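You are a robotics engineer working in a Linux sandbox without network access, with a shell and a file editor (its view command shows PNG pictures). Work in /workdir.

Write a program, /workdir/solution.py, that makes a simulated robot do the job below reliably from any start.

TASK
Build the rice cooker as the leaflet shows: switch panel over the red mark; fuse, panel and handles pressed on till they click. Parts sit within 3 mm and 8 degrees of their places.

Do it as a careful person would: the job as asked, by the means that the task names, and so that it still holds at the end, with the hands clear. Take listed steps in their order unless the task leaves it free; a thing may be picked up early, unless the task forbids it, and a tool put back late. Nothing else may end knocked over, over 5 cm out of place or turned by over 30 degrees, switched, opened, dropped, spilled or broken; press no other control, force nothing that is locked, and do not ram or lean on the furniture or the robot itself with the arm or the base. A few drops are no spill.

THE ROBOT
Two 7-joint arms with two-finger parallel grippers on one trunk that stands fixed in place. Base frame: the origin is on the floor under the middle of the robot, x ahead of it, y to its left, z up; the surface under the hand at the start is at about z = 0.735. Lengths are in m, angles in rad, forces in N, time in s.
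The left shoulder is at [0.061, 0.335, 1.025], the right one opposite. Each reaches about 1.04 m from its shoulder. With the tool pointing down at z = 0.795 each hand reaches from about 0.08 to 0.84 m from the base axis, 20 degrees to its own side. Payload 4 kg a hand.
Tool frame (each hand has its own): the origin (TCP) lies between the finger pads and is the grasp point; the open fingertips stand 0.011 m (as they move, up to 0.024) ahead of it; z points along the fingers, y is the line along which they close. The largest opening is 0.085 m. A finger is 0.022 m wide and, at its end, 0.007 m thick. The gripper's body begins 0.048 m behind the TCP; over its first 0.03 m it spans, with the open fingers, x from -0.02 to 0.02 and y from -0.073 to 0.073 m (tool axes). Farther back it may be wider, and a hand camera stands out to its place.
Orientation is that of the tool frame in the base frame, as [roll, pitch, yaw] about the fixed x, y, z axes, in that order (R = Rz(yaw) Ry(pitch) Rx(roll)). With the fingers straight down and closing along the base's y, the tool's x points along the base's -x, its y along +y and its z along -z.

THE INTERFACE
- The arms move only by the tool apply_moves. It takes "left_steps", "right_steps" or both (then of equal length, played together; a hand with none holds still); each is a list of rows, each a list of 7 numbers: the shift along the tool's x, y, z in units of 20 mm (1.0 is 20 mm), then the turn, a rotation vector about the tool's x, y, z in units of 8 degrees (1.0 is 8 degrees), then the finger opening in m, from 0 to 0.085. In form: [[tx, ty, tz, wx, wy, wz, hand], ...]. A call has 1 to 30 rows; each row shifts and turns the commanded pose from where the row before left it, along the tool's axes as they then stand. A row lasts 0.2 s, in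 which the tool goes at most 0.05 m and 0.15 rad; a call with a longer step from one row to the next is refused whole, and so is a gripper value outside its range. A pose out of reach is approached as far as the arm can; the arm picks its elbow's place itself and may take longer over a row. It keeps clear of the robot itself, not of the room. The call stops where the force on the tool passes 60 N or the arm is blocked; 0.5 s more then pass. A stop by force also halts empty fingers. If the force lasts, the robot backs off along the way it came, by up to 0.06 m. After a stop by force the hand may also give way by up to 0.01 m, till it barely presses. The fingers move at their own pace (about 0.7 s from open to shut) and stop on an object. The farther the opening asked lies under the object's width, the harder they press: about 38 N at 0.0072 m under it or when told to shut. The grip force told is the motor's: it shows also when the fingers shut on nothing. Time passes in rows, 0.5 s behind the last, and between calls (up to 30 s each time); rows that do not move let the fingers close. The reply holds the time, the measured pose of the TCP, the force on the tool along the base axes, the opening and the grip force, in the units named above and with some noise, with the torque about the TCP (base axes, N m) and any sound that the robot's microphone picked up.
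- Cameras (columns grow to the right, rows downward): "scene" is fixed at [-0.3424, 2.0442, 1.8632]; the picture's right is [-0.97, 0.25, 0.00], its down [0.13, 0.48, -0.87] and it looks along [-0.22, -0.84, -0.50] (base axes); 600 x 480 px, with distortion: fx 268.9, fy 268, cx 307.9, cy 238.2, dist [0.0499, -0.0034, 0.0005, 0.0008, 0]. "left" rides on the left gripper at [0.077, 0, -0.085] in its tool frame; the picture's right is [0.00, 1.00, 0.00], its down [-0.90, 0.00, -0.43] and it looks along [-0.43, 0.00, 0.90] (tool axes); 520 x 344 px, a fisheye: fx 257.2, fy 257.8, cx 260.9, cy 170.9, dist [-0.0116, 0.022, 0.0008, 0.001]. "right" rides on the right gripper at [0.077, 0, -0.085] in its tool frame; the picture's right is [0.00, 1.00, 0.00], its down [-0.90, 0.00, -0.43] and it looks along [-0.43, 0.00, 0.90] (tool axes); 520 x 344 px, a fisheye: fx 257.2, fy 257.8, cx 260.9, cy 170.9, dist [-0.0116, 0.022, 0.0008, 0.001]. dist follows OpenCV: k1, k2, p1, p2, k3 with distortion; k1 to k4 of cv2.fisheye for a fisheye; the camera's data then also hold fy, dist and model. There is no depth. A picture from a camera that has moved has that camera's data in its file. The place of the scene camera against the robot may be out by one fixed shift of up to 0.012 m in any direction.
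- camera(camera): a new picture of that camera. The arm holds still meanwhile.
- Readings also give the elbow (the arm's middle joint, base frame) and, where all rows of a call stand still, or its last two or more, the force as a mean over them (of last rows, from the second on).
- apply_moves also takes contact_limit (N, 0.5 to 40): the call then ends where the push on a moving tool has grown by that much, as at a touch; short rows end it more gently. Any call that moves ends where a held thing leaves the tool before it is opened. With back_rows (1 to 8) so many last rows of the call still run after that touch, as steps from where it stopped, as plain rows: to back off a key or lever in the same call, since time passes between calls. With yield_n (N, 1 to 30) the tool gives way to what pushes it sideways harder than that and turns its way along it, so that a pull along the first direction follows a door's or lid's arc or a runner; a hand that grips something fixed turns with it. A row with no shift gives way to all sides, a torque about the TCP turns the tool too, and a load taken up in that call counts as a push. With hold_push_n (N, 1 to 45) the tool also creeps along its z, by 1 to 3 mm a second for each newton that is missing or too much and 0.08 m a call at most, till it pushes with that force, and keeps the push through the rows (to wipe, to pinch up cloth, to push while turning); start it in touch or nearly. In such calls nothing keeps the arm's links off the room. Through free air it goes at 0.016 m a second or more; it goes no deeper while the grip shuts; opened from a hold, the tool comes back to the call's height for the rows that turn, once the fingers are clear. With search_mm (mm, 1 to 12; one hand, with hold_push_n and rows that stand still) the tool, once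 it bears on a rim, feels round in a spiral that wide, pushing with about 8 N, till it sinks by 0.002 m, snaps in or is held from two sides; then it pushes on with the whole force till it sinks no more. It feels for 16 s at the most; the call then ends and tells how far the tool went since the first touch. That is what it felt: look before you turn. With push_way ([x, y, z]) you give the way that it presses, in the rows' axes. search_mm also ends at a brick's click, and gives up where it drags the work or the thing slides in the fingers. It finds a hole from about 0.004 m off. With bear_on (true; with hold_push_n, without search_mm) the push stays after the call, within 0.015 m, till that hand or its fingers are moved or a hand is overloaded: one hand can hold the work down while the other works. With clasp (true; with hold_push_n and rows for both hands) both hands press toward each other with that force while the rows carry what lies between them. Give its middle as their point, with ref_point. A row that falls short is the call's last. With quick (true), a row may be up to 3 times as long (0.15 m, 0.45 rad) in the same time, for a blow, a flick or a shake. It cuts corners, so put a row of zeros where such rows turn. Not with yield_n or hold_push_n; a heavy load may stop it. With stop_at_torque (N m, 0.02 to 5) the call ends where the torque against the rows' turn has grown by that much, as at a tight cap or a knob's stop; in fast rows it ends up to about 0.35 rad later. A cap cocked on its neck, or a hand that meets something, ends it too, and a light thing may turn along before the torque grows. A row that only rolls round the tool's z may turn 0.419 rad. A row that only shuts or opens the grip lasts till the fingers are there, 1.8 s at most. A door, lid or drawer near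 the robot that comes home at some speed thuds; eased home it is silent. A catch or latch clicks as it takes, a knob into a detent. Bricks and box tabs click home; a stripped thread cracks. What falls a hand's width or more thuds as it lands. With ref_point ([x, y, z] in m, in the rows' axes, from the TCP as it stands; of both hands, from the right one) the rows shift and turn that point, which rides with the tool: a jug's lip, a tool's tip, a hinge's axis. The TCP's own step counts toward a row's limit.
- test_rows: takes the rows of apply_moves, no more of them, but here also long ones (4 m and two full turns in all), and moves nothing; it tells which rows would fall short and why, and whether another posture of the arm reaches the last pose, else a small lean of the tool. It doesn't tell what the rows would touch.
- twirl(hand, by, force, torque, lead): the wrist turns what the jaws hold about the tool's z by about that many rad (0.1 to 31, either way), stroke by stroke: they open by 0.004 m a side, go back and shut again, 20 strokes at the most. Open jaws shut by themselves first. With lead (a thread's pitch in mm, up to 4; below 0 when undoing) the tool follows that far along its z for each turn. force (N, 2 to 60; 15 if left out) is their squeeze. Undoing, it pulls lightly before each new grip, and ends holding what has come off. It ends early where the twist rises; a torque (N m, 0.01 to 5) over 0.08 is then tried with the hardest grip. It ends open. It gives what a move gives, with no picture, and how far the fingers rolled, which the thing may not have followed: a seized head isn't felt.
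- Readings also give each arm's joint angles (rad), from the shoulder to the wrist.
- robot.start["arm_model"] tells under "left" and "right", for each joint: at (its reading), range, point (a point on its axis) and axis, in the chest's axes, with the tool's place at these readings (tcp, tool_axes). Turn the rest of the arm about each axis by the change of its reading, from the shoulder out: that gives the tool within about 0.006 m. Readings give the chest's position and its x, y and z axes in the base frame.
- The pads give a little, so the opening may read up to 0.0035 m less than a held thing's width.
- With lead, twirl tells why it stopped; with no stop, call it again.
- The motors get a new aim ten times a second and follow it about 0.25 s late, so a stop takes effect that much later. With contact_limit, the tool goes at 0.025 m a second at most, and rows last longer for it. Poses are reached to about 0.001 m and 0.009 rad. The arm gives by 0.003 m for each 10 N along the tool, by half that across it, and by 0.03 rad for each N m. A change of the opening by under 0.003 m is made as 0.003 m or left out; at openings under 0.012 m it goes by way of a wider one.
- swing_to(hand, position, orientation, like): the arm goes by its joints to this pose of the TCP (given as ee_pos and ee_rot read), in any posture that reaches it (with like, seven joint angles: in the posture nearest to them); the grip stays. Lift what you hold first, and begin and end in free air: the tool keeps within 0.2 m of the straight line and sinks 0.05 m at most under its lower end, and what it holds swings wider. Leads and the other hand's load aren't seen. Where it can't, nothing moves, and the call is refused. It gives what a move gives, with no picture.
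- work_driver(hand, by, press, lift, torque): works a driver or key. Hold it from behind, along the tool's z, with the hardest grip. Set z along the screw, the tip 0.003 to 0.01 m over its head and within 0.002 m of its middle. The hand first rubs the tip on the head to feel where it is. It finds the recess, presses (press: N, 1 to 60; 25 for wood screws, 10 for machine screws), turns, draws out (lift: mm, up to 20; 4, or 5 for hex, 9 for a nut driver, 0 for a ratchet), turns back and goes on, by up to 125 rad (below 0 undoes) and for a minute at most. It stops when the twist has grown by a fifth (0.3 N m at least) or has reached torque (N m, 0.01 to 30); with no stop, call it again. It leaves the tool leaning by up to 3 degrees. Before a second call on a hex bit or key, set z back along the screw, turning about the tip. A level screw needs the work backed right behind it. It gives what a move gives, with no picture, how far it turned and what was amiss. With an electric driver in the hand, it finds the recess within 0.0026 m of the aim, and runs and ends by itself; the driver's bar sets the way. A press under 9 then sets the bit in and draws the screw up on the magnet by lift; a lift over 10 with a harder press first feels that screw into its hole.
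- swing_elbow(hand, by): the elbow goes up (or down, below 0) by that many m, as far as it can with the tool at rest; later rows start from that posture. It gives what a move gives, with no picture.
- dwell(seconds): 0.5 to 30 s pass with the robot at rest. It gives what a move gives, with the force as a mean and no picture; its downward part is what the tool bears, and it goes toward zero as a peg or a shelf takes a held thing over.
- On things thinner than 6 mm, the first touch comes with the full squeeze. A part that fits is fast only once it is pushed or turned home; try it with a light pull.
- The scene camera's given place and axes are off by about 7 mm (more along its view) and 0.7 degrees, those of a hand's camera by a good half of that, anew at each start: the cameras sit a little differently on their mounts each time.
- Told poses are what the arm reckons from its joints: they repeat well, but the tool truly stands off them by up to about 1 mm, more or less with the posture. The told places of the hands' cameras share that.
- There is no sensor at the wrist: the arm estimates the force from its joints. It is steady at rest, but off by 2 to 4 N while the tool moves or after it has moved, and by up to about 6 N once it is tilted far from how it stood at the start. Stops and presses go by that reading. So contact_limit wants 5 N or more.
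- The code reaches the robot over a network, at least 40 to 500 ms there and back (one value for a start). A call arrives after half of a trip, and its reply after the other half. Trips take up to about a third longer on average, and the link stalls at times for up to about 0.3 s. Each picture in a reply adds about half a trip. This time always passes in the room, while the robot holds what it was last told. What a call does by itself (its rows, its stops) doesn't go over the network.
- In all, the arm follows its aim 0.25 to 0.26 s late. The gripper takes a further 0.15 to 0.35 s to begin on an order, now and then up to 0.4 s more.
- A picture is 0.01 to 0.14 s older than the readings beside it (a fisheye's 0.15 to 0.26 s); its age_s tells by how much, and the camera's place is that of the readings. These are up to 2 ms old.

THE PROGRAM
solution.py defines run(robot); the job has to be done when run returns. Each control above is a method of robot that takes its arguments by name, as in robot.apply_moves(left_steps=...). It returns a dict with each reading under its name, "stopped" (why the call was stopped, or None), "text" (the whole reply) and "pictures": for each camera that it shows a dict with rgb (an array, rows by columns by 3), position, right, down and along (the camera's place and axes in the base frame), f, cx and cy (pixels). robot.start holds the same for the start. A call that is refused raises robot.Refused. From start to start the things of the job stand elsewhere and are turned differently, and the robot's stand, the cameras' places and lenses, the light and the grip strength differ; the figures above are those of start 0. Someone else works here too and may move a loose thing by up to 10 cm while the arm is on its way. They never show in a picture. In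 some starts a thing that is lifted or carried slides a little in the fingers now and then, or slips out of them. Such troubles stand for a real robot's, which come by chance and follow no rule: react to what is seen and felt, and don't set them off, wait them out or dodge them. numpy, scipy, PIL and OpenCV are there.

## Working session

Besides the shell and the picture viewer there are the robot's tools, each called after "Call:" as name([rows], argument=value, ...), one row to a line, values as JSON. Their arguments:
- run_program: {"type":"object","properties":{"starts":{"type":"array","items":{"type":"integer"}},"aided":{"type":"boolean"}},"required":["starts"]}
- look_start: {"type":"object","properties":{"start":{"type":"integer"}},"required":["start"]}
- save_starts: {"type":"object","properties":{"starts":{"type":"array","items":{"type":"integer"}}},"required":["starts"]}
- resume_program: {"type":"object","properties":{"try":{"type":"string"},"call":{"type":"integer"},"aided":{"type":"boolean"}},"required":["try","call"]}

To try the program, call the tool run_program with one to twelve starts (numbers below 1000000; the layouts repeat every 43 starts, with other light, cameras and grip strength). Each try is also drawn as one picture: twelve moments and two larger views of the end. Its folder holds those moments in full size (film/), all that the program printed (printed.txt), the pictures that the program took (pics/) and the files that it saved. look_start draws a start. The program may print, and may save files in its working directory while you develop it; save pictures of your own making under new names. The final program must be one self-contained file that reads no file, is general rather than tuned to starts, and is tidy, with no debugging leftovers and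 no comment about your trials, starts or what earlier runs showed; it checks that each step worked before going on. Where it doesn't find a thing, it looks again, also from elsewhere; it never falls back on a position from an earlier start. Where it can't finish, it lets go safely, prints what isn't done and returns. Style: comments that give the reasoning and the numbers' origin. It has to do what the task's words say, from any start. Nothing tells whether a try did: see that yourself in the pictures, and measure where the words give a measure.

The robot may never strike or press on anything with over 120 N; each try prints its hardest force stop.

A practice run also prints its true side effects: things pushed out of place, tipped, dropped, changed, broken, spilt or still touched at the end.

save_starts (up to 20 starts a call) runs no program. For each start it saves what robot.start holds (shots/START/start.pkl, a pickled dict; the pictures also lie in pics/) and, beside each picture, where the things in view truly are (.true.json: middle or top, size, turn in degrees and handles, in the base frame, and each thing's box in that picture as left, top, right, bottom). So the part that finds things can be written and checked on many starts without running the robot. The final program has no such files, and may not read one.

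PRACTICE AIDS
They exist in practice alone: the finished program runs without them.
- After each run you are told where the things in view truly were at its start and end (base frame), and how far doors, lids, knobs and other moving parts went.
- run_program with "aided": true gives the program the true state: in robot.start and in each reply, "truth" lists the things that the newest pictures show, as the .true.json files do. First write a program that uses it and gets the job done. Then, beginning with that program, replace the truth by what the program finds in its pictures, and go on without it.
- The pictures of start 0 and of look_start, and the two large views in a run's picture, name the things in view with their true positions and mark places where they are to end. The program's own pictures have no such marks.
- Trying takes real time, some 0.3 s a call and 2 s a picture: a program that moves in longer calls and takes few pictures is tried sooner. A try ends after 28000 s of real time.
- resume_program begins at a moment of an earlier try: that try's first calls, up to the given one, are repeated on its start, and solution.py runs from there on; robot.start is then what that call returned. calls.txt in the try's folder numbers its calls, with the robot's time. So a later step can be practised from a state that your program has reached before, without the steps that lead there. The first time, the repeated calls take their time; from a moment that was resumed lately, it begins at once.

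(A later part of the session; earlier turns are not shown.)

```bash
cd /workdir && cat src/p2_vision.py src/p2b_find.py
```

```text
# ---------------------------------------------------------------- pictures

def sample(image, pixels, mode=cv2.INTER_LINEAR):
    return cv2.remap(image, pixels.astype(np.float32), None, mode, borderMode=cv2.BORDER_REPLICATE)


class Eye:
    """What is learnt about one hand's camera: how it really sits, and its colour cast."""

    def __init__(self):
        self.error = np.zeros(6)      # shift and turn, in the camera's own axes
        self.gain = np.ones(3)


class Shot:
    """One fisheye picture of a hand camera."""

    def __init__(self, picture, eye, opening):
        self.eye, self.rgb, self.lens = eye, picture["rgb"], picture["dist"]
        self.focal = np.array([picture["f"], picture["fy"]])
        self.centre = np.array([picture["cx"], picture["cy"]])
        axes = np.array([picture["right"], picture["down"], picture["along"]]).T
        self.told = frame(picture["position"], Rotation.from_matrix(axes).as_matrix())
        self.tool = self.told @ inverse(frame(CAMERA, CAMERA_AXES))
        self.screens = hand_screens(opening)

    def imagined_at(self, tool, opening):
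        """The same camera at another pose of the tool, to tell what would be in sight there."""
        shot = copy.copy(self)
        shot.tool, shot.told, shot.screens = tool, tool @ frame(CAMERA, CAMERA_AXES), hand_screens(opening)
        return shot

    @property
    def pose(self):
        return self.told @ frame(self.eye.error[:3], turn(self.eye.error[3:]))

    @property
    def place(self):
        return self.pose[:3, 3]

    @cached_property
    def _light(self):
        """The square root evens out the contrast of edges in light and in shadow."""
        return cv2.GaussianBlur(np.sqrt(self.rgb.astype(np.float32) / 255 + 0.01), (0, 0), 0.6)

    @cached_property
    def _yellow(self):
        """The spring's coils glitter all over; only its hue shows where it ends."""
        _, green, blue = cv2.split(cv2.GaussianBlur(np.float32(self.rgb * self.eye.gain + 10), (0, 0), 0.6))
        return np.dstack([0.3 * np.clip(np.log(green / blue), 0.05, 0.6)] * 3)

    def tones(self, kind):
        """The picture in which to look for the edges of this kind of part."""
        return self._yellow if kind.colour == "gold" else self._light

    def _stretch(self, angle):
        return 1 + sum(k * angle ** (2 * i + 2) for i, k in enumerate(self.lens))

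    def project(self, points):
        local = carry(inverse(self.pose), points)
        off_axis = np.hypot(local[..., 0], local[..., 1]) + 1e-12
        angle = np.minimum(np.arctan2(off_axis, local[..., 2]), 1.6)
        return self.centre + self.focal * local[..., :2] * (angle * self._stretch(angle) / off_axis)[..., None]

    def rays(self, pixels):
        flat = (pixels - self.centre) / self.focal
        angle = stretched = np.linalg.norm(flat, axis=-1)
        for _ in range(4):
            angle = stretched / self._stretch(angle)
        local = np.concatenate([unit(flat) * np.sin(angle)[..., None], np.cos(angle)[..., None]], -1)
        return local @ self.pose[:3, :3].T

    def covers(self, pixels):
        """The picture's corners are black from 1.05 focal lengths on."""
        size = np.array(self.rgb.shape[1::-1])
        return (np.all((pixels > 4) & (pixels < size - 5), axis=-1)
                & (np.linalg.norm((pixels - self.centre) / self.focal, axis=-1) < 1.02))

    def free_run(self, rays, things):
        """How far the rays go before they meet the hand or one of the things."""
        eye, local = carry(inverse(self.tool), self.place), rays @ self.tool[:3, :3]
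        return np.min([box.hit(eye, local) for box in self.screens]
                      + [thing.hit(self.place, rays) for thing in things], axis=0)

    def open_view(self, things):
        """A mask of the picture: 1 where neither the hand nor one of the things is in the way."""
        shape = self.rgb.shape[1::-1]
        grid = np.stack(np.meshgrid(*[np.arange(1.5, size, 4) for size in shape]), -1)
        pixels = grid.reshape(-1, 2)
        free = self.covers(pixels) & np.isinf(self.free_run(self.rays(pixels), things))
        return cv2.resize(free.reshape(grid.shape[:2]).astype(np.float32), shape)

    def shows(self, points, things):
        length = np.linalg.norm(points - self.place, axis=1)
        return (self.covers(self.project(points))
                & (self.free_run(unit(points - self.place), things) > length - 0.5 * MM))

    def edges_of(self, thing, others):
        """The thing's edge samples that should be in sight, in its own frame."""
        eye = carry(inverse(thing.pose), self.place)
        edges = np.vstack([thing.kind.edges] + [tube.flanks(eye) for tube in thing.kind.flanked])
        return edges[self.shows(carry(thing.pose, edges[:, :3]), [thing, *others])]

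    def outline(self, pose, edges):
        """Pixels of the edge samples, and their normals (inward) in the picture."""
        pixels = self.project(carry(pose, edges[:, :3]))
        along = unit(self.project(carry(pose, edges[:, :3] + 0.1 * MM * edges[:, 3:6])) - pixels)
        return pixels, np.c_[along[:, 1], -along[:, 0]]

    def colour_at(self, points):
        return sample(self.rgb, self.project(points)[None])[0] * self.eye.gain


# ---------------------------------------------------------------- fitting a part's pose to its edges

FAINT = 0.025       # a step in tone over one pixel that stands clear of the cameras' grain

Fit = namedtuple("Fit", "share count")    # the share of the visible edge samples that were found


def edge_strength(steps, polarity):
    """The strength of steps in tone (last axis: colours), nil where they go the wrong way."""
    wrong = polarity * steps.sum(-1) < 0
    return np.where(wrong, 0, np.linalg.norm(steps, axis=-1))


def snap(tones, pixels, normals, polarity, reach):
    """The strongest edge within reach of each pixel along its normal: offset and strength."""
    offsets = np.arange(-reach - 0.75, reach + 0.76, 0.25)
    path = pixels[:, None] + offsets[:, None] * normals[:, None]
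    sideways = 0.7 * normals[:, None, ::-1] * (1, -1)
    profile = sum(sample(tones, path + k * sideways, cv2.INTER_CUBIC) for k in (-1, 0, 1)) / 3
    strength = edge_strength(profile[:, 4:] - profile[:, :-4], polarity[:, None])
    before, at, after = strength[:, :-2], strength[:, 1:-1], strength[:, 2:]
    offsets = offsets[3:-3]
    # Only true peaks count, and of two alike the nearer one.
    rank = np.where((at >= before) & (at > after), at, 0) * np.exp(-0.5 * (offsets / reach) ** 2)
    best = np.arange(len(pixels)), rank.argmax(1)
    bend = before[best] - 2 * at[best] + after[best] - 1e-9
    shift = np.clip(0.5 * (before[best] - after[best]) / bend, -1, 1)
    return offsets[best[1]] + 0.25 * shift, np.where(rank[best] > 0, at[best], 0)


def sweep(thing, shots, others, spans, axes=np.eye(3)):
    """Move the thing to the best of a grid of poses. spans: {degree of freedom: values}."""
    steps = np.zeros((np.prod([len(values) for values in spans.values()]), 6))
    steps[:, list(spans)] = list(itertools.product(*spans.values()))
    score = np.zeros(len(steps))
    turns, group = np.unique(steps[:, 3:], axis=0, return_inverse=True)
    for shot in shots:
        smooth = cv2.GaussianBlur(shot.tones(thing.kind), (0, 0), 0.7)
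        slopes = [cv2.Sobel(smooth, -1, 1 - i, i, scale=1 / 8) for i in range(2)]
        for index, rotation in enumerate(turns):
            turned = Thing(thing.kind, nudged(thing.pose, np.r_[0, 0, 0, rotation], axes, thing.middle))
            edges = shot.edges_of(turned, others)
            if len(edges) == 0:
                continue
            members = group.ravel() == index
            _, normals = shot.outline(turned.pose, edges)
            pixels = shot.project(carry(turned.pose, edges[:, :3]) + (steps[members, :3] @ axes.T)[:, None])
            slope = sum(sample(slopes[i], pixels) * normals[:, i, None] for i in range(2))
            strength = edge_strength(slope, edges[:, 6])
            # A blank surface scores about 0.25, and so must an edge that is out of sight.
            score[members] += (strength / (strength + FAINT) - 0.25).sum(1)
    thing.pose = nudged(thing.pose, steps[score.argmax()], axes, thing.middle)


def refine(things, shots, others, doubt, axes=np.eye(3), mount=np.zeros(6), reaches=(3, 2, 1.5, 1.5)):
    """Least-squares fit of the things' poses to the edges near their outlines.

    doubt: how far off each of the six degrees of freedom (in these axes) may be; 0 holds it.
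    mount: the same for the cameras' mounts, which are then fitted along with the things."""
    eyes = list(dict.fromkeys(shot.eye for shot in shots))
    starts, errors = [(thing.pose, thing.middle) for thing in things], [eye.error for eye in eyes]
    scale = np.array([doubt] * len(things) + [mount] * len(eyes), float)
    free = np.nonzero(scale)

    def adopt(values):
        steps = np.zeros(scale.shape)
        steps[free] = values * scale[free]
        for thing, (start, pivot), step in zip(things, starts, steps):
            thing.pose = nudged(start, step, axes, pivot)
        for eye, error, step in zip(eyes, errors, steps[len(things):]):
            eye.error = error + step

    def misses():
        return np.concatenate([((shot.project(carry(thing.pose, points)) - found) * normals).sum(1)
                               for shot, thing, points, found, normals in matches])

    values = np.zeros(len(free[0]))
    for reach in reaches:
        matches, strengths = [], []
        for shot, thing in itertools.product(shots, things):
            edges = shot.edges_of(thing, [other for other in things + others if other is not thing])
            if len(edges):
                pixels, normals = shot.outline(thing.pose, edges)
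                offset, strength = snap(shot.tones(thing.kind), pixels, normals, edges[:, 6], reach)
                matches.append((shot, thing, edges[:, :3], pixels + offset[:, None] * normals, normals))
                strengths.append(strength)
        if not matches:
            return Fit(0, 0)
        strength, miss, slopes = np.concatenate(strengths), misses(), []
        for probe in np.eye(len(values)) * 1e-3:
            adopt(values + probe)
            slopes.append((misses() - miss) / 1e-3)
        slopes, change = np.reshape(slopes, (len(values), len(miss))).T, np.zeros(len(values))
        for _ in range(5):
            # Neighbouring samples err together, so each counts as good to one pixel only.
            weight = strength ** 2 / (strength ** 2 + (2 * FAINT) ** 2)
            weight = weight / (1 + ((miss + slopes @ change) / (reach / 3)) ** 2)
            change = -np.linalg.solve(slopes.T * weight @ slopes + np.eye(len(values)),
                                      slopes.T @ (weight * miss) + values)
        values = values + change
        adopt(values)
    return Fit(np.mean((np.abs(misses()) < 0.8) & (strength > FAINT)), len(strength))


def settle(thing, shots, others, shift=6 * MM, swing=6 * DEG):
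    """Fit a thing that rests on something level and is within shift and swing of its pose."""
    kind = thing.kind
    upright_round = kind.round and abs(thing.pose[2, 2]) > 0.9
    slides = np.linspace(-shift, shift, 2 * int(np.ceil(shift / (1.2 * MM))) + 1)
    swings = np.linspace(-swing, swing, 2 * int(np.ceil(swing * kind.reach / (2.5 * MM))) + 1)
    sweep(thing, shots, others, {0: slides, 1: slides, 5: [0] if upright_round else swings})
    return refine([thing], shots, others, (3 * MM, 3 * MM, 0, 0, 0, 0 if upright_round else 5 * DEG))



# ---------------------------------------------------------------- finding things

class Area:
    """A grid of level places, for pictures redrawn as if from straight above."""

    def __init__(self, low, high, cell):
        self.cell = cell
        self.places = np.stack(np.meshgrid(*map(np.arange, low, high, (cell, cell))), -1)

    def pixels(self, shot, z):
        """Where the shot shows each place at that height (worked out coarsely, then spread)."""
        shape = self.places.shape[1::-1]
        coarse = cv2.resize(self.places, (shape[0] // 3, shape[1] // 3))
        return cv2.resize(shot.project(np.dstack([coarse, np.full(coarse.shape[:2], z)])), shape)


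MAT_COLOUR = np.array([98, 122, 140])         # every camera's colours are scaled to show it so


def find_mat(shots):
    """The pose of the blue mat, or None; the cameras' colour casts are set by it."""
    area = Area((0.1, -0.9), (1.1, 0.7), 5 * MM)
    votes = np.zeros(area.places.shape[:2], np.float32)
    for shot in shots:
        pixels = area.pixels(shot, BENCH_Z)
        rgb = sample(cv2.GaussianBlur(shot.rgb, (0, 0), 1), pixels)
        red, green, blue = np.moveaxis(np.log(rgb + 4.0), -1, 0)
        seen = (sample(shot.open_view([]), pixels) > 0.5) & (rgb[..., 1] > 70)
        # Whatever the cast, the mat is the bluest large thing; wood is 0.6 less blue in the log.
        blueness = blue - red - np.percentile((blue - red)[seen], 95)
        mat = seen & (blueness > -0.13)
        votes += mat.astype(float) - (seen & (blueness < -0.5))
        shot.eye.gain = MAT_COLOUR / np.median(rgb[mat], axis=0)
    best, pose = 0.25, None                   # a quarter of the mat must have been seen
    offsets = np.stack(np.meshgrid(*[np.arange(-80, 81) * area.cell] * 2), -1)
    for heading in np.arange(-20, 21) * DEG:
        inside = np.all(np.abs(offsets @ turn(heading * Z)[:2, :2]) < MAT_HALF, axis=-1)
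        score = cv2.filter2D(votes, -1, np.float32(inside / inside.sum()), borderType=cv2.BORDER_CONSTANT)
        if score.max() > best:
            place = area.places[np.unravel_index(score.argmax(), score.shape)]
            best, pose = score.max(), frame((*place, BENCH_Z), turn(heading * Z))
    return pose


def has_colour(thing, shots, others):
    """Whether the pictures show the thing's colour where it is thought to be."""
    points, seen = carry(thing.pose, thing.kind.core), []
    for shot in shots:
        shown = shot.shows(points, others)
        if shown.mean() > 0.3:
            seen.append(np.median(shot.colour_at(points[shown]), axis=0))
    if not seen:
        return False
    red, green, blue = np.median(seen, axis=0) + 4
    grey = 0.75 < red / green < 1.35 and 0.8 < green / blue < 1.3
    return {"dark": grey and green < 125, "pale": grey and green > 85, "red": red > 1.6 * green,
            "orange": red > 1.1 * green > 1.3 * blue, "gold": green > 1.1 * blue}[thing.kind.colour]


def edge_field(kind, area, shots, masks, z):
    """The edges that lie at this height, as vectors of twice their direction, so that light
    and dark sides count alike. Edges at other heights do not line up between the pictures."""
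    total, weight = 0, 0.7
    for shot, mask in zip(shots, masks):
        pixels = area.pixels(shot, z)
        tones = sample(shot.tones(kind), pixels)
        dx, dy = (cv2.Sobel(tones, -1, 1 - i, i, scale=1 / 8) for i in range(2))
        field = np.dstack([cv2.transform(part, np.ones((1, 3))) for part in (dx * dx - dy * dy, 2 * dx * dy)])
        field /= (cv2.magnitude(*cv2.split(field)) + FAINT ** 2)[..., None]
        # A picture counts less from 0.3 m on, where its pixels grow larger than the grid's.
        square = ((area.places - shot.place[:2]) ** 2).sum(-1) + (shot.place[2] - z) ** 2
        seen = np.float32(sample(mask, pixels) * np.minimum(1, 0.3 ** 2 / square))[..., None]
        total, weight = total + field * seen, weight + seen
    return cv2.GaussianBlur(total / weight, (0, 0), 0.8)


def likely_places(kind, rest, area, shots, masks):
    """Scores and poses on the bench at which the part's upper outline matches the edges best."""
    model, above = Thing(kind, resting(kind, 0, 0, 0, rest)), np.array([0, 0, 100.0])
    upright = rest[2, 2] > 0.9
    edges = np.vstack([kind.edges] + [tube.flanks(100 * rest[2]) for tube in kind.flanked if not upright])
    points, tangents = carry(model.pose, edges[:, :3]), edges[:, 3:6] @ rest.T
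    upper = model.hit(above, unit(points - above)) > np.linalg.norm(points - above, axis=1) - MM
    levels = np.round(points[:, 2] / MM).astype(int)
    level = max(set(levels[upper]), key=lambda value: (levels[upper] == value).sum() + value / 5)
    chosen = upper & (np.abs(levels - level) < 2)
    field = edge_field(kind, area, shots, masks, level * MM)
    # The large parts have round outlines; their heading is looked for afterwards.
    circular = kind in LARGE or (kind.round and upright)
    headings = [0] if circular else np.arange(0, (2 if kind is LEVER else 1) * np.pi, 3 * MM / kind.reach)
    half, scores = int(kind.reach / area.cell) + 2, []
    for heading in headings:
        axes = turn(heading * Z)
        column, row = np.round(points[chosen] @ axes[:2].T / area.cell).astype(int).T + half
        doubled = 2 * np.arctan2(*(tangents[chosen] @ axes[1::-1].T).T) + np.pi
        stencil = np.zeros((2 * half + 1, 2 * half + 1, 2), np.float32)
        np.add.at(stencil, (row, column), np.c_[np.cos(doubled), np.sin(doubled)] / len(row))
        scores.append(sum(cv2.filter2D(field[..., i], -1, stencil[..., i], borderType=cv2.BORDER_CONSTANT)
                          for i in range(2)))
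    score, best = np.max(scores, axis=0), np.argmax(scores, axis=0)
    peaks = np.argwhere((score == cv2.dilate(score, np.ones((11, 11)))) & (score > 0.12))
    return [(score[peak], resting(kind, *area.places[peak], headings[best[peak]], rest))
            for peak in map(tuple, peaks)]


def collide(thing, other):
    """Whether two things on the bench would take up the same room; the large ones are round."""
    return any(np.linalg.norm((carry(a.pose, a.kind.core) - b.middle)[:, :2], axis=1).min() < b.kind.high[1]
               if b.kind in LARGE else b.distance(carry(a.pose, a.kind.core)).min() < 2 * MM
               for a, b in ((thing, other), (other, thing)))


def candidates(kind, area, shots, others):
    """Things of this kind that the pictures may show in the area, the likeliest first."""
    masks = [shot.open_view(others) for shot in shots]
    found = sorted((place for rest in kind.rests for place in likely_places(kind, rest, area, shots, masks)),
                   key=lambda place: -place[0])
    for _, pose in found[:60]:
        thing = Thing(kind, pose)
        if has_colour(thing, shots, others) and not any(collide(thing, other) for other in others):
            yield thing


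def nearest(shots, thing, count):
    """The pictures that show the thing best."""
    points = carry(thing.pose, thing.kind.core)
    return sorted(shots, key=lambda shot: -shot.shows(points, []).mean()
                  / np.linalg.norm(shot.place - thing.middle) ** 2)[:count]


def find_heading(thing, shots, others):
    if not thing.kind.round:
        sweep(thing, nearest(shots, thing, 4), others,
              {5: np.arange(0, 2 * np.pi / thing.kind.folds, 3 * DEG)})


# The task gives 4 mm and 0.4 degrees for the error of a hand camera's mount.
MOUNT_DOUBT = np.r_[[3 * MM] * 3, [0.4 * DEG] * 3]
ON_BENCH = np.array([4 * MM, 4 * MM, 0, 0, 0, 5 * DEG])


def calibrate(things, shots, others):
    """Fit the large parts and the cameras' mounts together. The pictures face different ways,
    so a mount's error cannot hide in the parts' places."""
    for reaches in ((8, 8, 6, 6, 4), (4, 3, 2, 1.5, 1.5)):
        for thing in things:
            find_heading(thing, shots, [other for other in things + others if other is not thing])
        fit = refine(things, shots, others, ON_BENCH, mount=MOUNT_DOUBT, reaches=reaches)
    return fit


def mark_pixels(mark, pose, shot, others):
    """How many pixels the mark takes up in the picture; 0 if it is hidden or nearly edge-on."""
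    points = carry(pose, np.vstack([mark.light, mark.dark]))
    toward = shot.place - points.mean(0)
    facing = unit(toward) @ pose[:3, :3] @ mark.normal
    if facing < 0.4 or not shot.shows(points, others).all():
        return 0
    return facing * mark.size * shot.focal[0] / np.linalg.norm(toward)


def read_faces(thing, shots, others):
    """A block's outline is the same after a half turn about any axis. Of these poses the thing
    takes the one that its marks bear out best. Returns its lead over the next different one."""
    kind, ranked = thing.kind, []
    for axis in (0 * X, X, Y, Z):
        pose, score = thing.pose @ nudged(np.eye(4), np.r_[0, 0, 0, np.pi * axis], np.eye(3), kind.middle), 0
        for mark, shot in itertools.product(kind.marks, shots):
            pixels = mark_pixels(mark, pose, shot, others)
            if pixels > 2:
                light, dark = (shot.colour_at(carry(pose, points))[:, mark.channel] + 4
                               for points in (mark.light, mark.dark))
                contrast = np.log(np.percentile(light, 75) / np.percentile(dark, 25))
                print("    mark", axis, mark.normal, round(pixels, 1), round(contrast, 2))  #dev
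                score += min(pixels - 2, 2) * np.clip(2 * contrast / mark.contrast - 2, -1, 1)
        ranked.append((score, pose))
    ranked.sort(key=lambda entry: -entry[0])
    best, thing.pose = ranked[0]
    return best - next(score for score, pose in ranked
                       if min(apart(pose, thing.pose @ alike)[1] for alike in kind.alike) > 1)
```

```bash
cd /workdir && cat src/p3_arm.py src/p4_plan.py
```

```text
# ---------------------------------------------------------------- arms

OPEN = 85 * MM
STRETCH = 0.725         # shoulder to wrist: 10 mm short of a straight arm
FOLDED = 0.315          # the same with the elbow 0.2 rad short of its limit
PACE, TURNING = 45 * MM, 0.14                 # a row may take 50 mm and 0.15 rad
TOUCH = 6               # N: the least contact that the arm tells from its own motion
FINGERS_DOWN = np.diag([-1.0, 1, -1])


def tool_axes(heading, lean=(0, 0, 0)):
    """Fingers down with the camera facing along the heading, then leant by a level turn."""
    return turn(lean) @ turn(heading * Z) @ FINGERS_DOWN


def heading_and_lean(pose):
    hinge = np.cross(-Z, pose[:3, 2])
    lean = unit(hinge) * np.arctan2(np.linalg.norm(hinge), -pose[2, 2])
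    level = turn(-lean) @ pose[:3, :3] @ FINGERS_DOWN
    return np.arctan2(level[1, 0], level[0, 0]), lean


def glide(start, end, laps=0, pace=PACE):
    """Poses, one a row, on the straight line; laps adds whole turns to the shortest turn."""
    (heading, lean), (last_heading, last_lean) = heading_and_lean(start), heading_and_lean(end)
    swing = (last_heading - heading + np.pi) % (2 * np.pi) - np.pi + 2 * np.pi * laps
    shift, tip = end[:3, 3] - start[:3, 3], last_lean - lean
    count = 1 + int(max(np.linalg.norm(shift) / pace, np.hypot(swing, np.linalg.norm(tip)) / TURNING))
    return [frame(start[:3, 3] + share * shift, tool_axes(heading + share * swing, lean + share * tip))
            for share in np.arange(1, count + 1) / count]


class Chain:
    """The joints of one arm, from the robot's own model of it."""

    def __init__(self, model, chest):
        self.zero, self.limits = np.array(model["at"]), np.array(model["range"])
        self.axes = unit(np.array(model["axis"]) @ chest[:3, :3].T)
        self.points = carry(chest, np.array(model["point"]))
        self.tool = chest @ frame(
            model["tcp"], Rotation.from_matrix(np.transpose(model["tool_axes"])).as_matrix())
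        self.shoulder = self.points[1]
        self.upper_arm, self.forearm = np.linalg.norm(self.points[[3, 5]] - self.points[[1, 3]], axis=1)
        # A straight wrist loses a way of turning, so it keeps to the side that it is bent to.
        self.limits[5, int(self.zero[5] < 0)] = 0

    def forward(self, angles):
        """The tool's pose, and a point and the direction of each joint's axis."""
        rotation, shift, points, axes = np.eye(3), np.zeros(3), [], []
        for axis, point, change in zip(self.axes, self.points, angles - self.zero):
            points.append(rotation @ point + shift)
            axes.append(rotation @ axis)
            rotation = rotation @ turn(axis * change)
            shift = points[-1] - rotation @ point
        return frame(shift, rotation) @ self.tool, np.array(points), np.array(axes)

    def follow(self, angles, poses, spare):
        """The joint angles and elbow places on the way through these poses, or None where a
        joint gets nearer to its limit than spare. Like the robot, it moves the joints least."""
        least = np.minimum(self.limits[:, 0] + spare, angles - 0.01)
        most = np.maximum(self.limits[:, 1] - spare, angles + 0.01)
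        elbows = []
        for pose in poses:
            for _ in range(2):
                tool, points, axes = self.forward(angles)
                miss = np.r_[pose[:3, 3] - tool[:3, 3],
                             cv2.Rodrigues(pose[:3, :3] @ tool[:3, :3].T)[0][:, 0]]
                rates = np.c_[np.cross(axes, tool[:3, 3] - points), axes]
                angles = angles + rates @ np.linalg.solve(rates.T @ rates + 1e-4 * np.eye(6), miss)
            if np.any(angles < least) or np.any(angles > most):
                return None
            elbows.append(points[3])
        return angles, np.array(elbows)

    def wrist(self, poses):
        """The way from the shoulder to the wrist."""
        return poses[..., :3, 3] - WRIST * poses[..., :3, 2] - self.shoulder

    def leeway(self, poses):
        """How far the arm, elbow up, is from too straight or too folded at each of these poses.
        The wrist's bend has to lie between 0.3 and 1.85 rad; a radian of it counts as 0.15 m."""
        along, length = unit(self.wrist(poses)), np.linalg.norm(self.wrist(poses), axis=-1)
        droop = np.arccos(np.clip((self.forearm ** 2 + length ** 2 - self.upper_arm ** 2)
                                  / (2 * self.forearm * length), -1, 1))[..., None]
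        forearm = np.cos(droop) * along - np.sin(droop) * unit(Z - along * along[..., 2:])
        bend = np.arccos(np.clip((forearm * poses[..., :3, 2]).sum(-1), -1, 1))
        return np.min([STRETCH - length, length - FOLDED, 0.15 * (bend - 0.3), 0.15 * (1.85 - bend)], axis=0)

    def drawn_in(self, pose):
        """The pose, shifted level toward the shoulder as far as is needed to reach it."""
        out = self.wrist(pose)
        excess = np.linalg.norm(out[:2]) - np.sqrt(max(STRETCH ** 2 - out[2] ** 2, 0))
        return frame(-max(excess, 0) * unit(out * (1, 1, 0))) @ pose


class Hand:
    """One arm with its gripper and camera."""

    def __init__(self, robot, side):
        self.robot, self.side, self.eye = robot, side, Eye()
        start = robot.start
        self.chain = Chain(start["arm_model"][side],
                           frame(start["chest position"], np.transpose(start["chest axes"])))
        self.load = self.hold = None          # what it carries, and that thing's pose in the tool
        self.clicked = False
        self.read(start)
        self.aim, self.asked = self.pose, OPEN
        self.shot = Shot(start["pictures"][side], self.eye, OPEN)

    def read(self, reply):
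        def own(name):
            return np.array(reply[f"{self.side}_{name}"])

        self.pose = frame(own("ee_pos"), Rotation.from_euler("xyz", own("ee_rot")).as_matrix())
        self.angles, self.opening, self.stopped = own("joint angles"), float(own("opening")), reply["stopped"]
        self.clicked |= any(sound in reply.get("heard", "") for sound in ("snap", "click"))
        if self.load:
            self.load.pose = self.pose @ self.hold

    def _send(self, poses, **options):
        """One call that goes through the poses, one a row."""
        rows = []
        for before, after in zip([self.aim] + poses, poses):
            step = inverse(before) @ after
            rows.append([*(step[:3, 3] / (20 * MM)).tolist(),
                         *(turn_vector(step[:3, :3]) / (8 * DEG)).tolist(), float(self.asked)])
        self.read(self.robot.apply_moves(**{f"{self.side}_steps": rows}, **options))
        self.aim = self.pose if self.stopped else poses[-1]

    def play(self, poses):
        """Go through the poses in free air."""
        for first in range(0, len(poses), 30):
            self._send(poses[first:first + 30])
            if self.stopped:
                raise Trouble(f"the {self.side} hand was {self.stopped}")
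            # Rows count from the commanded pose, which the arm trails by up to 0.5 mm. So the
            # aim is kept by reckoning, and only drawn toward the readings.
            trail = self.pose[:3, 3] - self.aim[:3, 3]
            trust = 1 if np.linalg.norm(trail) > 1.5 * MM else 0.25
            twist = turn_vector(self.pose[:3, :3] @ self.aim[:3, :3].T)
            self.aim = nudged(self.aim, trust * np.r_[trail, twist], np.eye(3), self.aim[:3, 3])

    def ease_to(self, pose, pace=8 * MM):
        """A slow straight move with two rows of rest, that ends within 0.3 mm."""
        self.play(glide(self.aim, pose, pace=pace) + [pose, pose])

    def sink_to(self, height, pace):
        """Go straight down to this height, or to the first touch; it ends without pressing."""
        line = self.aim
        poses = glide(line, raised(line, height - line[2, 3]), pace=pace)
        for first in range(0, len(poses), 30):
            self._send(poses[first:first + 30], contact_limit=TOUCH)
            if self.stopped:
                self.aim = raised(line, self.pose[2, 3] - line[2, 3])
                return
        if self.pose[2, 3] > height + MM:
            self._send([raised(self.aim, self.pose[2, 3] - height - 0.5 * MM)])

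    def push(self, force, **search):
        """Press straight down with this force for some seconds; the push ends with the call."""
        self._send([self.aim] * 8, hold_push_n=force, push_way=(-self.aim[2, :3]).tolist(), **search)
        self.aim = self.pose

    def grip(self, opening):
        self.asked = np.clip(opening, 0, OPEN)
        self._send([self.aim] * 2)

    def lift_elbow(self):
        """The elbow creeps sideways from move to move; at its highest it is clear of the wall."""
        elbow, wrist = self.chain.forward(self.angles)[1][[3, 5]] - self.chain.shoulder
        if abs(elbow @ unit(np.cross(wrist, Z))) > 60 * MM:
            self.read(self.robot.swing_elbow(hand=self.side, by=0.2))
            self.aim = self.pose

    def look(self):
        self.shot = Shot(self.robot.camera(camera=self.side)["pictures"][self.side], self.eye, self.opening)
        return self.shot


# ---------------------------------------------------------------- ways through the room

WIDE_BERTH = 18 * MM    # kept from everything on the way over the bench
SPARE = 0.2             # rad that a plan leaves each joint short of its limit
OVER_ALL = 140 * MM     # the tool point's height at which the fingers clear the shell by as much


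class Bench:
    """All that is known to stand on and around the bench."""

    def __init__(self, mat, hands):
        self.mat, self.hands, self.things = mat, hands, []
        self.furniture = [Thing(WALL, mat), Thing(NEXT_PLACE, mat), Thing(LEAFLET, mat @ LEAFLET_ON_MAT)]

    def besides(self, *things):
        return [thing for thing in self.things if thing not in things]

    def above(self, x, y, z, heading):
        """A pose of the tool over the mat; from its middle in mm, heading in degrees."""
        return self.mat @ frame(np.array([x, y, z]) * MM, tool_axes(heading * DEG))

    def home(self, hand):
        """Where a hand waits while the other one works: aside, but far enough out that the
        upper arm does not stand upright, where the shoulder's joints line up."""
        return self.above(-200, 520, 170, -90) if hand.side == "left" else self.above(-225, -250, 170, 90)

    def gap(self, hand, poses, balls, ignore=None):
        """The least distance (up to 30 mm) of these balls, riding on the tool, from anything."""
        poses = np.array(poses)
        points = (balls[:, :3] @ poses[:, :3, :3].transpose(0, 2, 1) + poses[:, None, :3, 3]).reshape(-1, 3)
        radii = np.tile(balls[:, 3], len(poses))
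        idle = [Thing(IDLE_HAND, frame(self.home(other)[:3, 3])) for other in self.hands if other is not hand]
        least = min(30 * MM, (points[:, 2] - radii).min() - BENCH_Z)
        for thing in self.besides(ignore) + self.furniture + idle:
            local = carry(inverse(thing.pose), points)
            near = np.maximum(thing.kind.low - local, local - thing.kind.high).max(1) - radii < least
            if near.any():
                # Parts may stand close to the wall, which is drawn 10 mm too near: it needs less berth.
                least = min(least, (thing.distance(points[near]) - radii[near]).min() * (6 if thing.kind is WALL else 1))
        return least

    def follow(self, hand, angles, poses, spare):
        """The joint angles after these poses, or None if a joint or the wall is in the way."""
        if np.linalg.norm(hand.chain.wrist(np.array(poses)), axis=1).max() > STRETCH + 3 * MM:
            return None
        result = hand.chain.follow(angles, poses, spare)
        if result and self.furniture[0].distance(result[1]).min() > 70 * MM:
            return result[0]
        return None

    def way(self, hand, start, angles, goal, opening, load=None, hold=None, spare=SPARE):
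        """Legs (up, over, down) as low as is safe, and the joint angles at their end; or None."""
        balls = hand_balls(opening)
        if load:
            balls = np.vstack([balls, np.c_[carry(hold, load.kind.skin), np.zeros(len(load.kind.skin))]])

        def clear(first, last, laps, margin):
            return self.gap(hand, [first] + glide(first, last, laps, 12 * MM), balls, load) >= margin

        tight = min(0.5 * MM, self.gap(hand, [start, goal], balls, load) - 0.5 * MM)
        # A load is carried low, where a slip does least harm. An empty hand goes over the tallest
        # part, since someone may have moved it.
        lowest = min(start[2, 3], goal[2, 3]) if load else BENCH_Z + OVER_ALL
        for laps in (0, 1, -1):
            if self.follow(hand, angles, [*map(hand.chain.drawn_in, glide(start, goal, laps))], spare) is None:
                continue
            for level in np.arange(lowest, BENCH_Z + 0.36, 15 * MM):
                first, last = (hand.chain.drawn_in(raised(pose, max(level - pose[2, 3], 0)))
                               for pose in (start, goal))
                if not (clear(first, last, laps, WIDE_BERTH) and clear(start, first, 0, tight)
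                        and clear(last, goal, 0, tight)):
                    continue
                legs = [glide(start, first), [*map(hand.chain.drawn_in, glide(first, last, laps))],
                        glide(last, goal)]
                legs = [leg for leg, before in zip(legs, (start, first, last))
                        if not np.allclose(leg[-1], before, atol=1e-4)]
                end = self.follow(hand, angles, sum(legs, [start]), spare)
                if end is not None:
                    return legs, end
        return None


# ---------------------------------------------------------------- choosing hand and grip

ROOMY = 1.5             # the crowding of a hand that has 3.5 mm of room
HOVER = 45 * MM         # from this far above its grip the hand looks at a part once more
Grip = namedtuple("Grip", "pose width opening cost")      # pose: the tool's, in the part's frame
Move = namedtuple("Move", "thing hand grip goal")
TURNED = [np.eye(3), ON_SIDE, ON_SIDE.T, ON_SIDE @ ON_SIDE]       # the rests that a part is turned to


def up_of(pose):
    """Which of its own axes points up."""
    return tuple(np.round(pose[2, :3]))


def level_grips(kind, pinch, up):
    """Fingertip places, tool axes and costs for lifting a part and setting it down as it is.
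    The hand leans only about the line along which the fingers close, so the pads stay flat."""
    heights = kind.skin @ up
    for y, lean in itertools.product((pinch.direction, -pinch.direction), (0, 7, -7, 14, -14, 21, -21, 28, -28)):
        z = -np.cos(lean * DEG) * up - np.sin(lean * DEG) * np.cross(y, up)
        # The leaning pad's lower corner goes as deep as the bite allows.
        lowest = max(heights.max() - kind.bite, heights.min() + 1.5 * MM)
        depth = heights.max() - lowest - PAD * abs(np.sin(lean * DEG))
        if depth > 2.5 * MM:
            # The pad's middle line crosses the pinch half way down the gripped stretch.
            crossing = pinch.point + (heights.max() - depth / 2 - pinch.point @ up) * up
            yield crossing - z * depth / 2 / (z @ up), y, z, pinch.cost + abs(lean) / 20


def tipping_grips(kind, pinch, up, up_after):
    """The same for a quarter turn: the hand leans by about half of it at either end."""
    for y, lean in itertools.product((pinch.direction, -pinch.direction), (35, 40, 45, 50, 55)):
        z = -np.cos(lean * DEG) * up - np.sin(lean * DEG) * up_after
        lowest = [max((kind.skin @ axis).max() - 25 * MM, (kind.skin @ axis).min() + 1.5 * MM)
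                  + PAD * abs(np.cross(y, z) @ axis) for axis in (up, up_after)]
        yield np.linalg.solve([up, up_after, y], [*lowest, pinch.point @ y]), y, z, 0


@cache
def grips(kind, up, up_after):
    """The grips for lifting a part with one of its axes up and setting it down with the same
    or the next one up."""
    up, up_after, found = np.array(up), np.array(up_after), []
    for pinch in kind.pinches:
        slant = max(abs(pinch.direction @ up), abs(pinch.direction @ up_after))
        if pinch.cost and abs((pinch.point - kind.middle) @ up) > 4.5 * MM:
            continue
        if slant < 0.1 and up @ up_after > 0.5:
            options = level_grips(kind, pinch, up)
        elif slant < 0.1 and up @ up_after > -0.5 and not pinch.cost:
            options = tipping_grips(kind, pinch, up, up_after)
        elif kind is POT and up @ Z > 0.5 < up_after @ Z:
            z = unit(np.cross(pinch.direction, np.cross(pinch.direction, Z)))
            options = [(pinch.point, side * pinch.direction, z, 0) for side in (1, -1)]
        else:
            continue
        opening = min(pinch.width + kind.spare, OPEN)
        balls = hand_balls(opening)
        for tip, y, z, cost in options:
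            pose = frame(tip - tip_ahead(pinch.width) * z, np.array([np.cross(y, z), y, z]).T)
            if (kind.distance(carry(pose, balls[:, :3])) - balls[:, 3]).min() > 1 * MM:
                found.append(Grip(pose, pinch.width, opening, cost))
    return found


@contextmanager
def supposing(thing, pose):
    """For planning: the thing stands at this pose meanwhile."""
    before, thing.pose = thing.pose, pose
    try:
        yield
    finally:
        thing.pose = before


class Planner:
    def __init__(self, bench):
        self.bench = bench

    def crowding(self, hand, thing, pose, opening):
        """The cost of bringing the fingers straight down to this pose: nil with 8 mm of room."""
        balls = hand_balls(opening)
        if self.bench.gap(hand, [pose], balls, thing) < 0.5 * MM:
            return np.inf
        gap = self.bench.gap(hand, [raised(pose, h * MM) for h in (6, 14, 24, 34, 45, 60, 80)], balls, thing)
        return np.inf if gap < 1.5 * MM else max(8 * MM - gap, 0) / (3 * MM)

    def strain(self, hand, poses, hover):
        """The cost of the arm's posture over each of these poses: nil with 40 mm of leeway."""
        leeway = np.minimum(hand.chain.leeway(poses), hand.chain.leeway(raised(poses, hover)))
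        return np.where(leeway > 4 * MM, np.maximum(1 - leeway / (40 * MM), 0), np.inf)

    def liftable(self, thing, crowded=np.inf):
        """Whether a hand gets at the thing where it lies, less crowded than that."""
        up = up_of(thing.pose)
        return any(self.strain(hand, thing.pose @ grip.pose, HOVER) < np.inf
                   and self.crowding(hand, thing, thing.pose @ grip.pose, grip.opening) < crowded
                   for grip in grips(thing.kind, up, up) for hand in self.bench.hands)

    def visit(self, hand, start, angles, end, hover, *held):
        """The joint angles after going over this pose, down to it and up again; or None."""
        above = raised(end, hover)
        way = self.bench.way(hand, start, angles, above, *held)
        return way and self.bench.follow(hand, way[1], glide(above, end) + glide(end, above), SPARE)

    def moves(self, thing, goals, hover=HOVER, extra=0):
        """The moves that bring the thing to one of the goals in one grip: the best for each goal,
        the cheapest first. Room and joints are checked only for those that come to the top.
        The goals have the same side up; extra is what each costs of itself."""
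        options = grips(thing.kind, up_of(thing.pose), up_of(goals[0]))
        if not options:
            return
        picks = thing.pose @ np.array([grip.pose for grip in options])
        puts = np.array(goals)[:, None] @ np.array([grip.pose for grip in options])
        swings = np.array([apart(thing.pose, goal)[1] for goal in goals])
        queue = []
        for side, hand in enumerate(self.bench.hands):
            costs = ((0.2 * swings + extra)[:, None] + self.strain(hand, puts, hover) + self.strain(hand, picks, HOVER)
                     + [grip.cost + 0.1 * apart(hand.aim, pick)[1] for grip, pick in zip(options, picks)])
            queue += [(costs[goal, grip], False, side, goal, grip) for goal, grip in np.argwhere(costs < np.inf)]
        heapq.heapify(queue)

        @cache
        def pick_crowding(hand, grip):
            return self.crowding(hand, thing, picks[grip], options[grip].opening)

        @cache
        def lifted(hand, grip):
            return self.visit(hand, hand.aim, hand.angles, picks[grip], HOVER, options[grip].opening)

        done, failures = set(), 0
        while queue and failures < 40:
            cost, checked, side, goal, grip = heapq.heappop(queue)
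            hand, put, width = self.bench.hands[side], puts[goal, grip], options[grip].width
            if goal in done or pick_crowding(hand, grip) == np.inf:
                continue
            if not checked:
                cost += pick_crowding(hand, grip) + self.crowding(hand, thing, put, width + thing.kind.release)
                if cost < np.inf:
                    heapq.heappush(queue, (cost, True, side, goal, grip))
            elif lifted(hand, grip) is not None:
                angles = self.visit(hand, raised(picks[grip], HOVER), lifted(hand, grip), put, hover,
                                    width, thing, inverse(options[grip].pose))
                if angles is not None and self.bench.way(hand, raised(put, hover), angles, self.bench.home(hand), width):
                    done.add(goal)
                    yield Move(thing, hand, options[grip], goals[goal])
                else:
                    failures += 1

    def free_spots(self, thing):
        """Places on the bench with room around them, best where both hands reach well."""
        grid = np.array(list(itertools.product(range(-260, 121, 20), range(-280, 301, 20), [10]))) * MM
        places = carry(self.bench.mat, grid)
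        # The hands need 70 mm around the base for their work.
        room = np.min([np.linalg.norm((places - other.middle)[:, :2], axis=1) - other.kind.high[0]
                       - (70 * MM if other.kind is BASE and thing.kind in LARGE else 0)
                       if other.kind in LARGE else other.distance(places)
                       for other in self.bench.besides(thing) + self.bench.furniture], axis=0)
        room -= thing.kind.high[0] if thing.kind in LARGE else thing.kind.reach
        far = np.max([np.linalg.norm(places - hand.chain.shoulder, axis=1) for hand in self.bench.hands], axis=0)
        worth = np.minimum(room, 70 * MM) - 0.15 * far - 0.1 * np.linalg.norm(places - thing.middle, axis=1)
        spots = []
        for index in np.argsort(-worth):
            if room[index] > 12 * MM and all(np.linalg.norm(places[index, :2] - spot) > 70 * MM for spot in spots):
                spots.append(places[index, :2])
        return spots[:8]

    def set_downs(self, thing, rest):
        """Moves that lay the thing on a free spot, resting as given."""
        headings = np.arange(0, 360, 30) * DEG
        goals = [resting(thing.kind, *spot, heading, rest) for spot in self.free_spots(thing) for heading in headings]
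        return self.moves(thing, goals, extra=0.7 * (np.arange(len(goals)) // len(headings))) if goals else iter(())

    def chain(self, thing, seats, hover, shifts):
        """The first move of a chain that seats the thing: quarter turns until it is the right way
        up, with so many plain shifts among them, and then the move to the seat. Or None."""
        def turns_left(axes):
            return min(round(1 - axes[2, :3] @ seat[2, :3]) for seat in seats)

        start = thing.pose
        if turns_left(start) == 0 and shifts == 0:
            return next(self.moves(thing, [seat for seat in seats if up_of(seat) == up_of(start)], hover), None)
        options = [(rest, shifts) for rest in TURNED if turns_left(rest) == turns_left(start) - 1]
        if shifts:
            options.insert(0, (start[:3, :3], shifts - 1))
        for rest, shifts_left in options:
            for move in itertools.islice(self.set_downs(thing, rest), 14):
                with supposing(thing, move.goal):
                    if self.chain(thing, seats, hover, shifts_left):
                        return move
        return None

    def clearing(self, thing):
        """A move that takes a loose neighbour out of the way of a thing that is hemmed in."""
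        loose = [other for other in self.bench.besides(thing) if other.host is None and other.kind is not BASE]
        for other in sorted(loose, key=lambda other: other.distance(thing.middle[None])[0])[:4]:
            with supposing(other, raised(other.pose, -1)):
                if not self.liftable(thing):
                    continue
            for move in itertools.islice(self.set_downs(other, other.pose[:3, :3]), 40):
                with supposing(other, move.goal):
                    if self.liftable(thing, ROOMY):
                        return move
        return None

    def next_move(self, thing, seats, hover):
        liftable = self.liftable(thing)
        for shifts in range(3 if liftable else 0):
            move = self.chain(thing, seats, hover, shifts)
            if move:
                return move
        move = None if liftable else self.clearing(thing)
        if move is None:
            raise Trouble(f"no grip brings the {thing.kind.name} to its seat")
        return move
```

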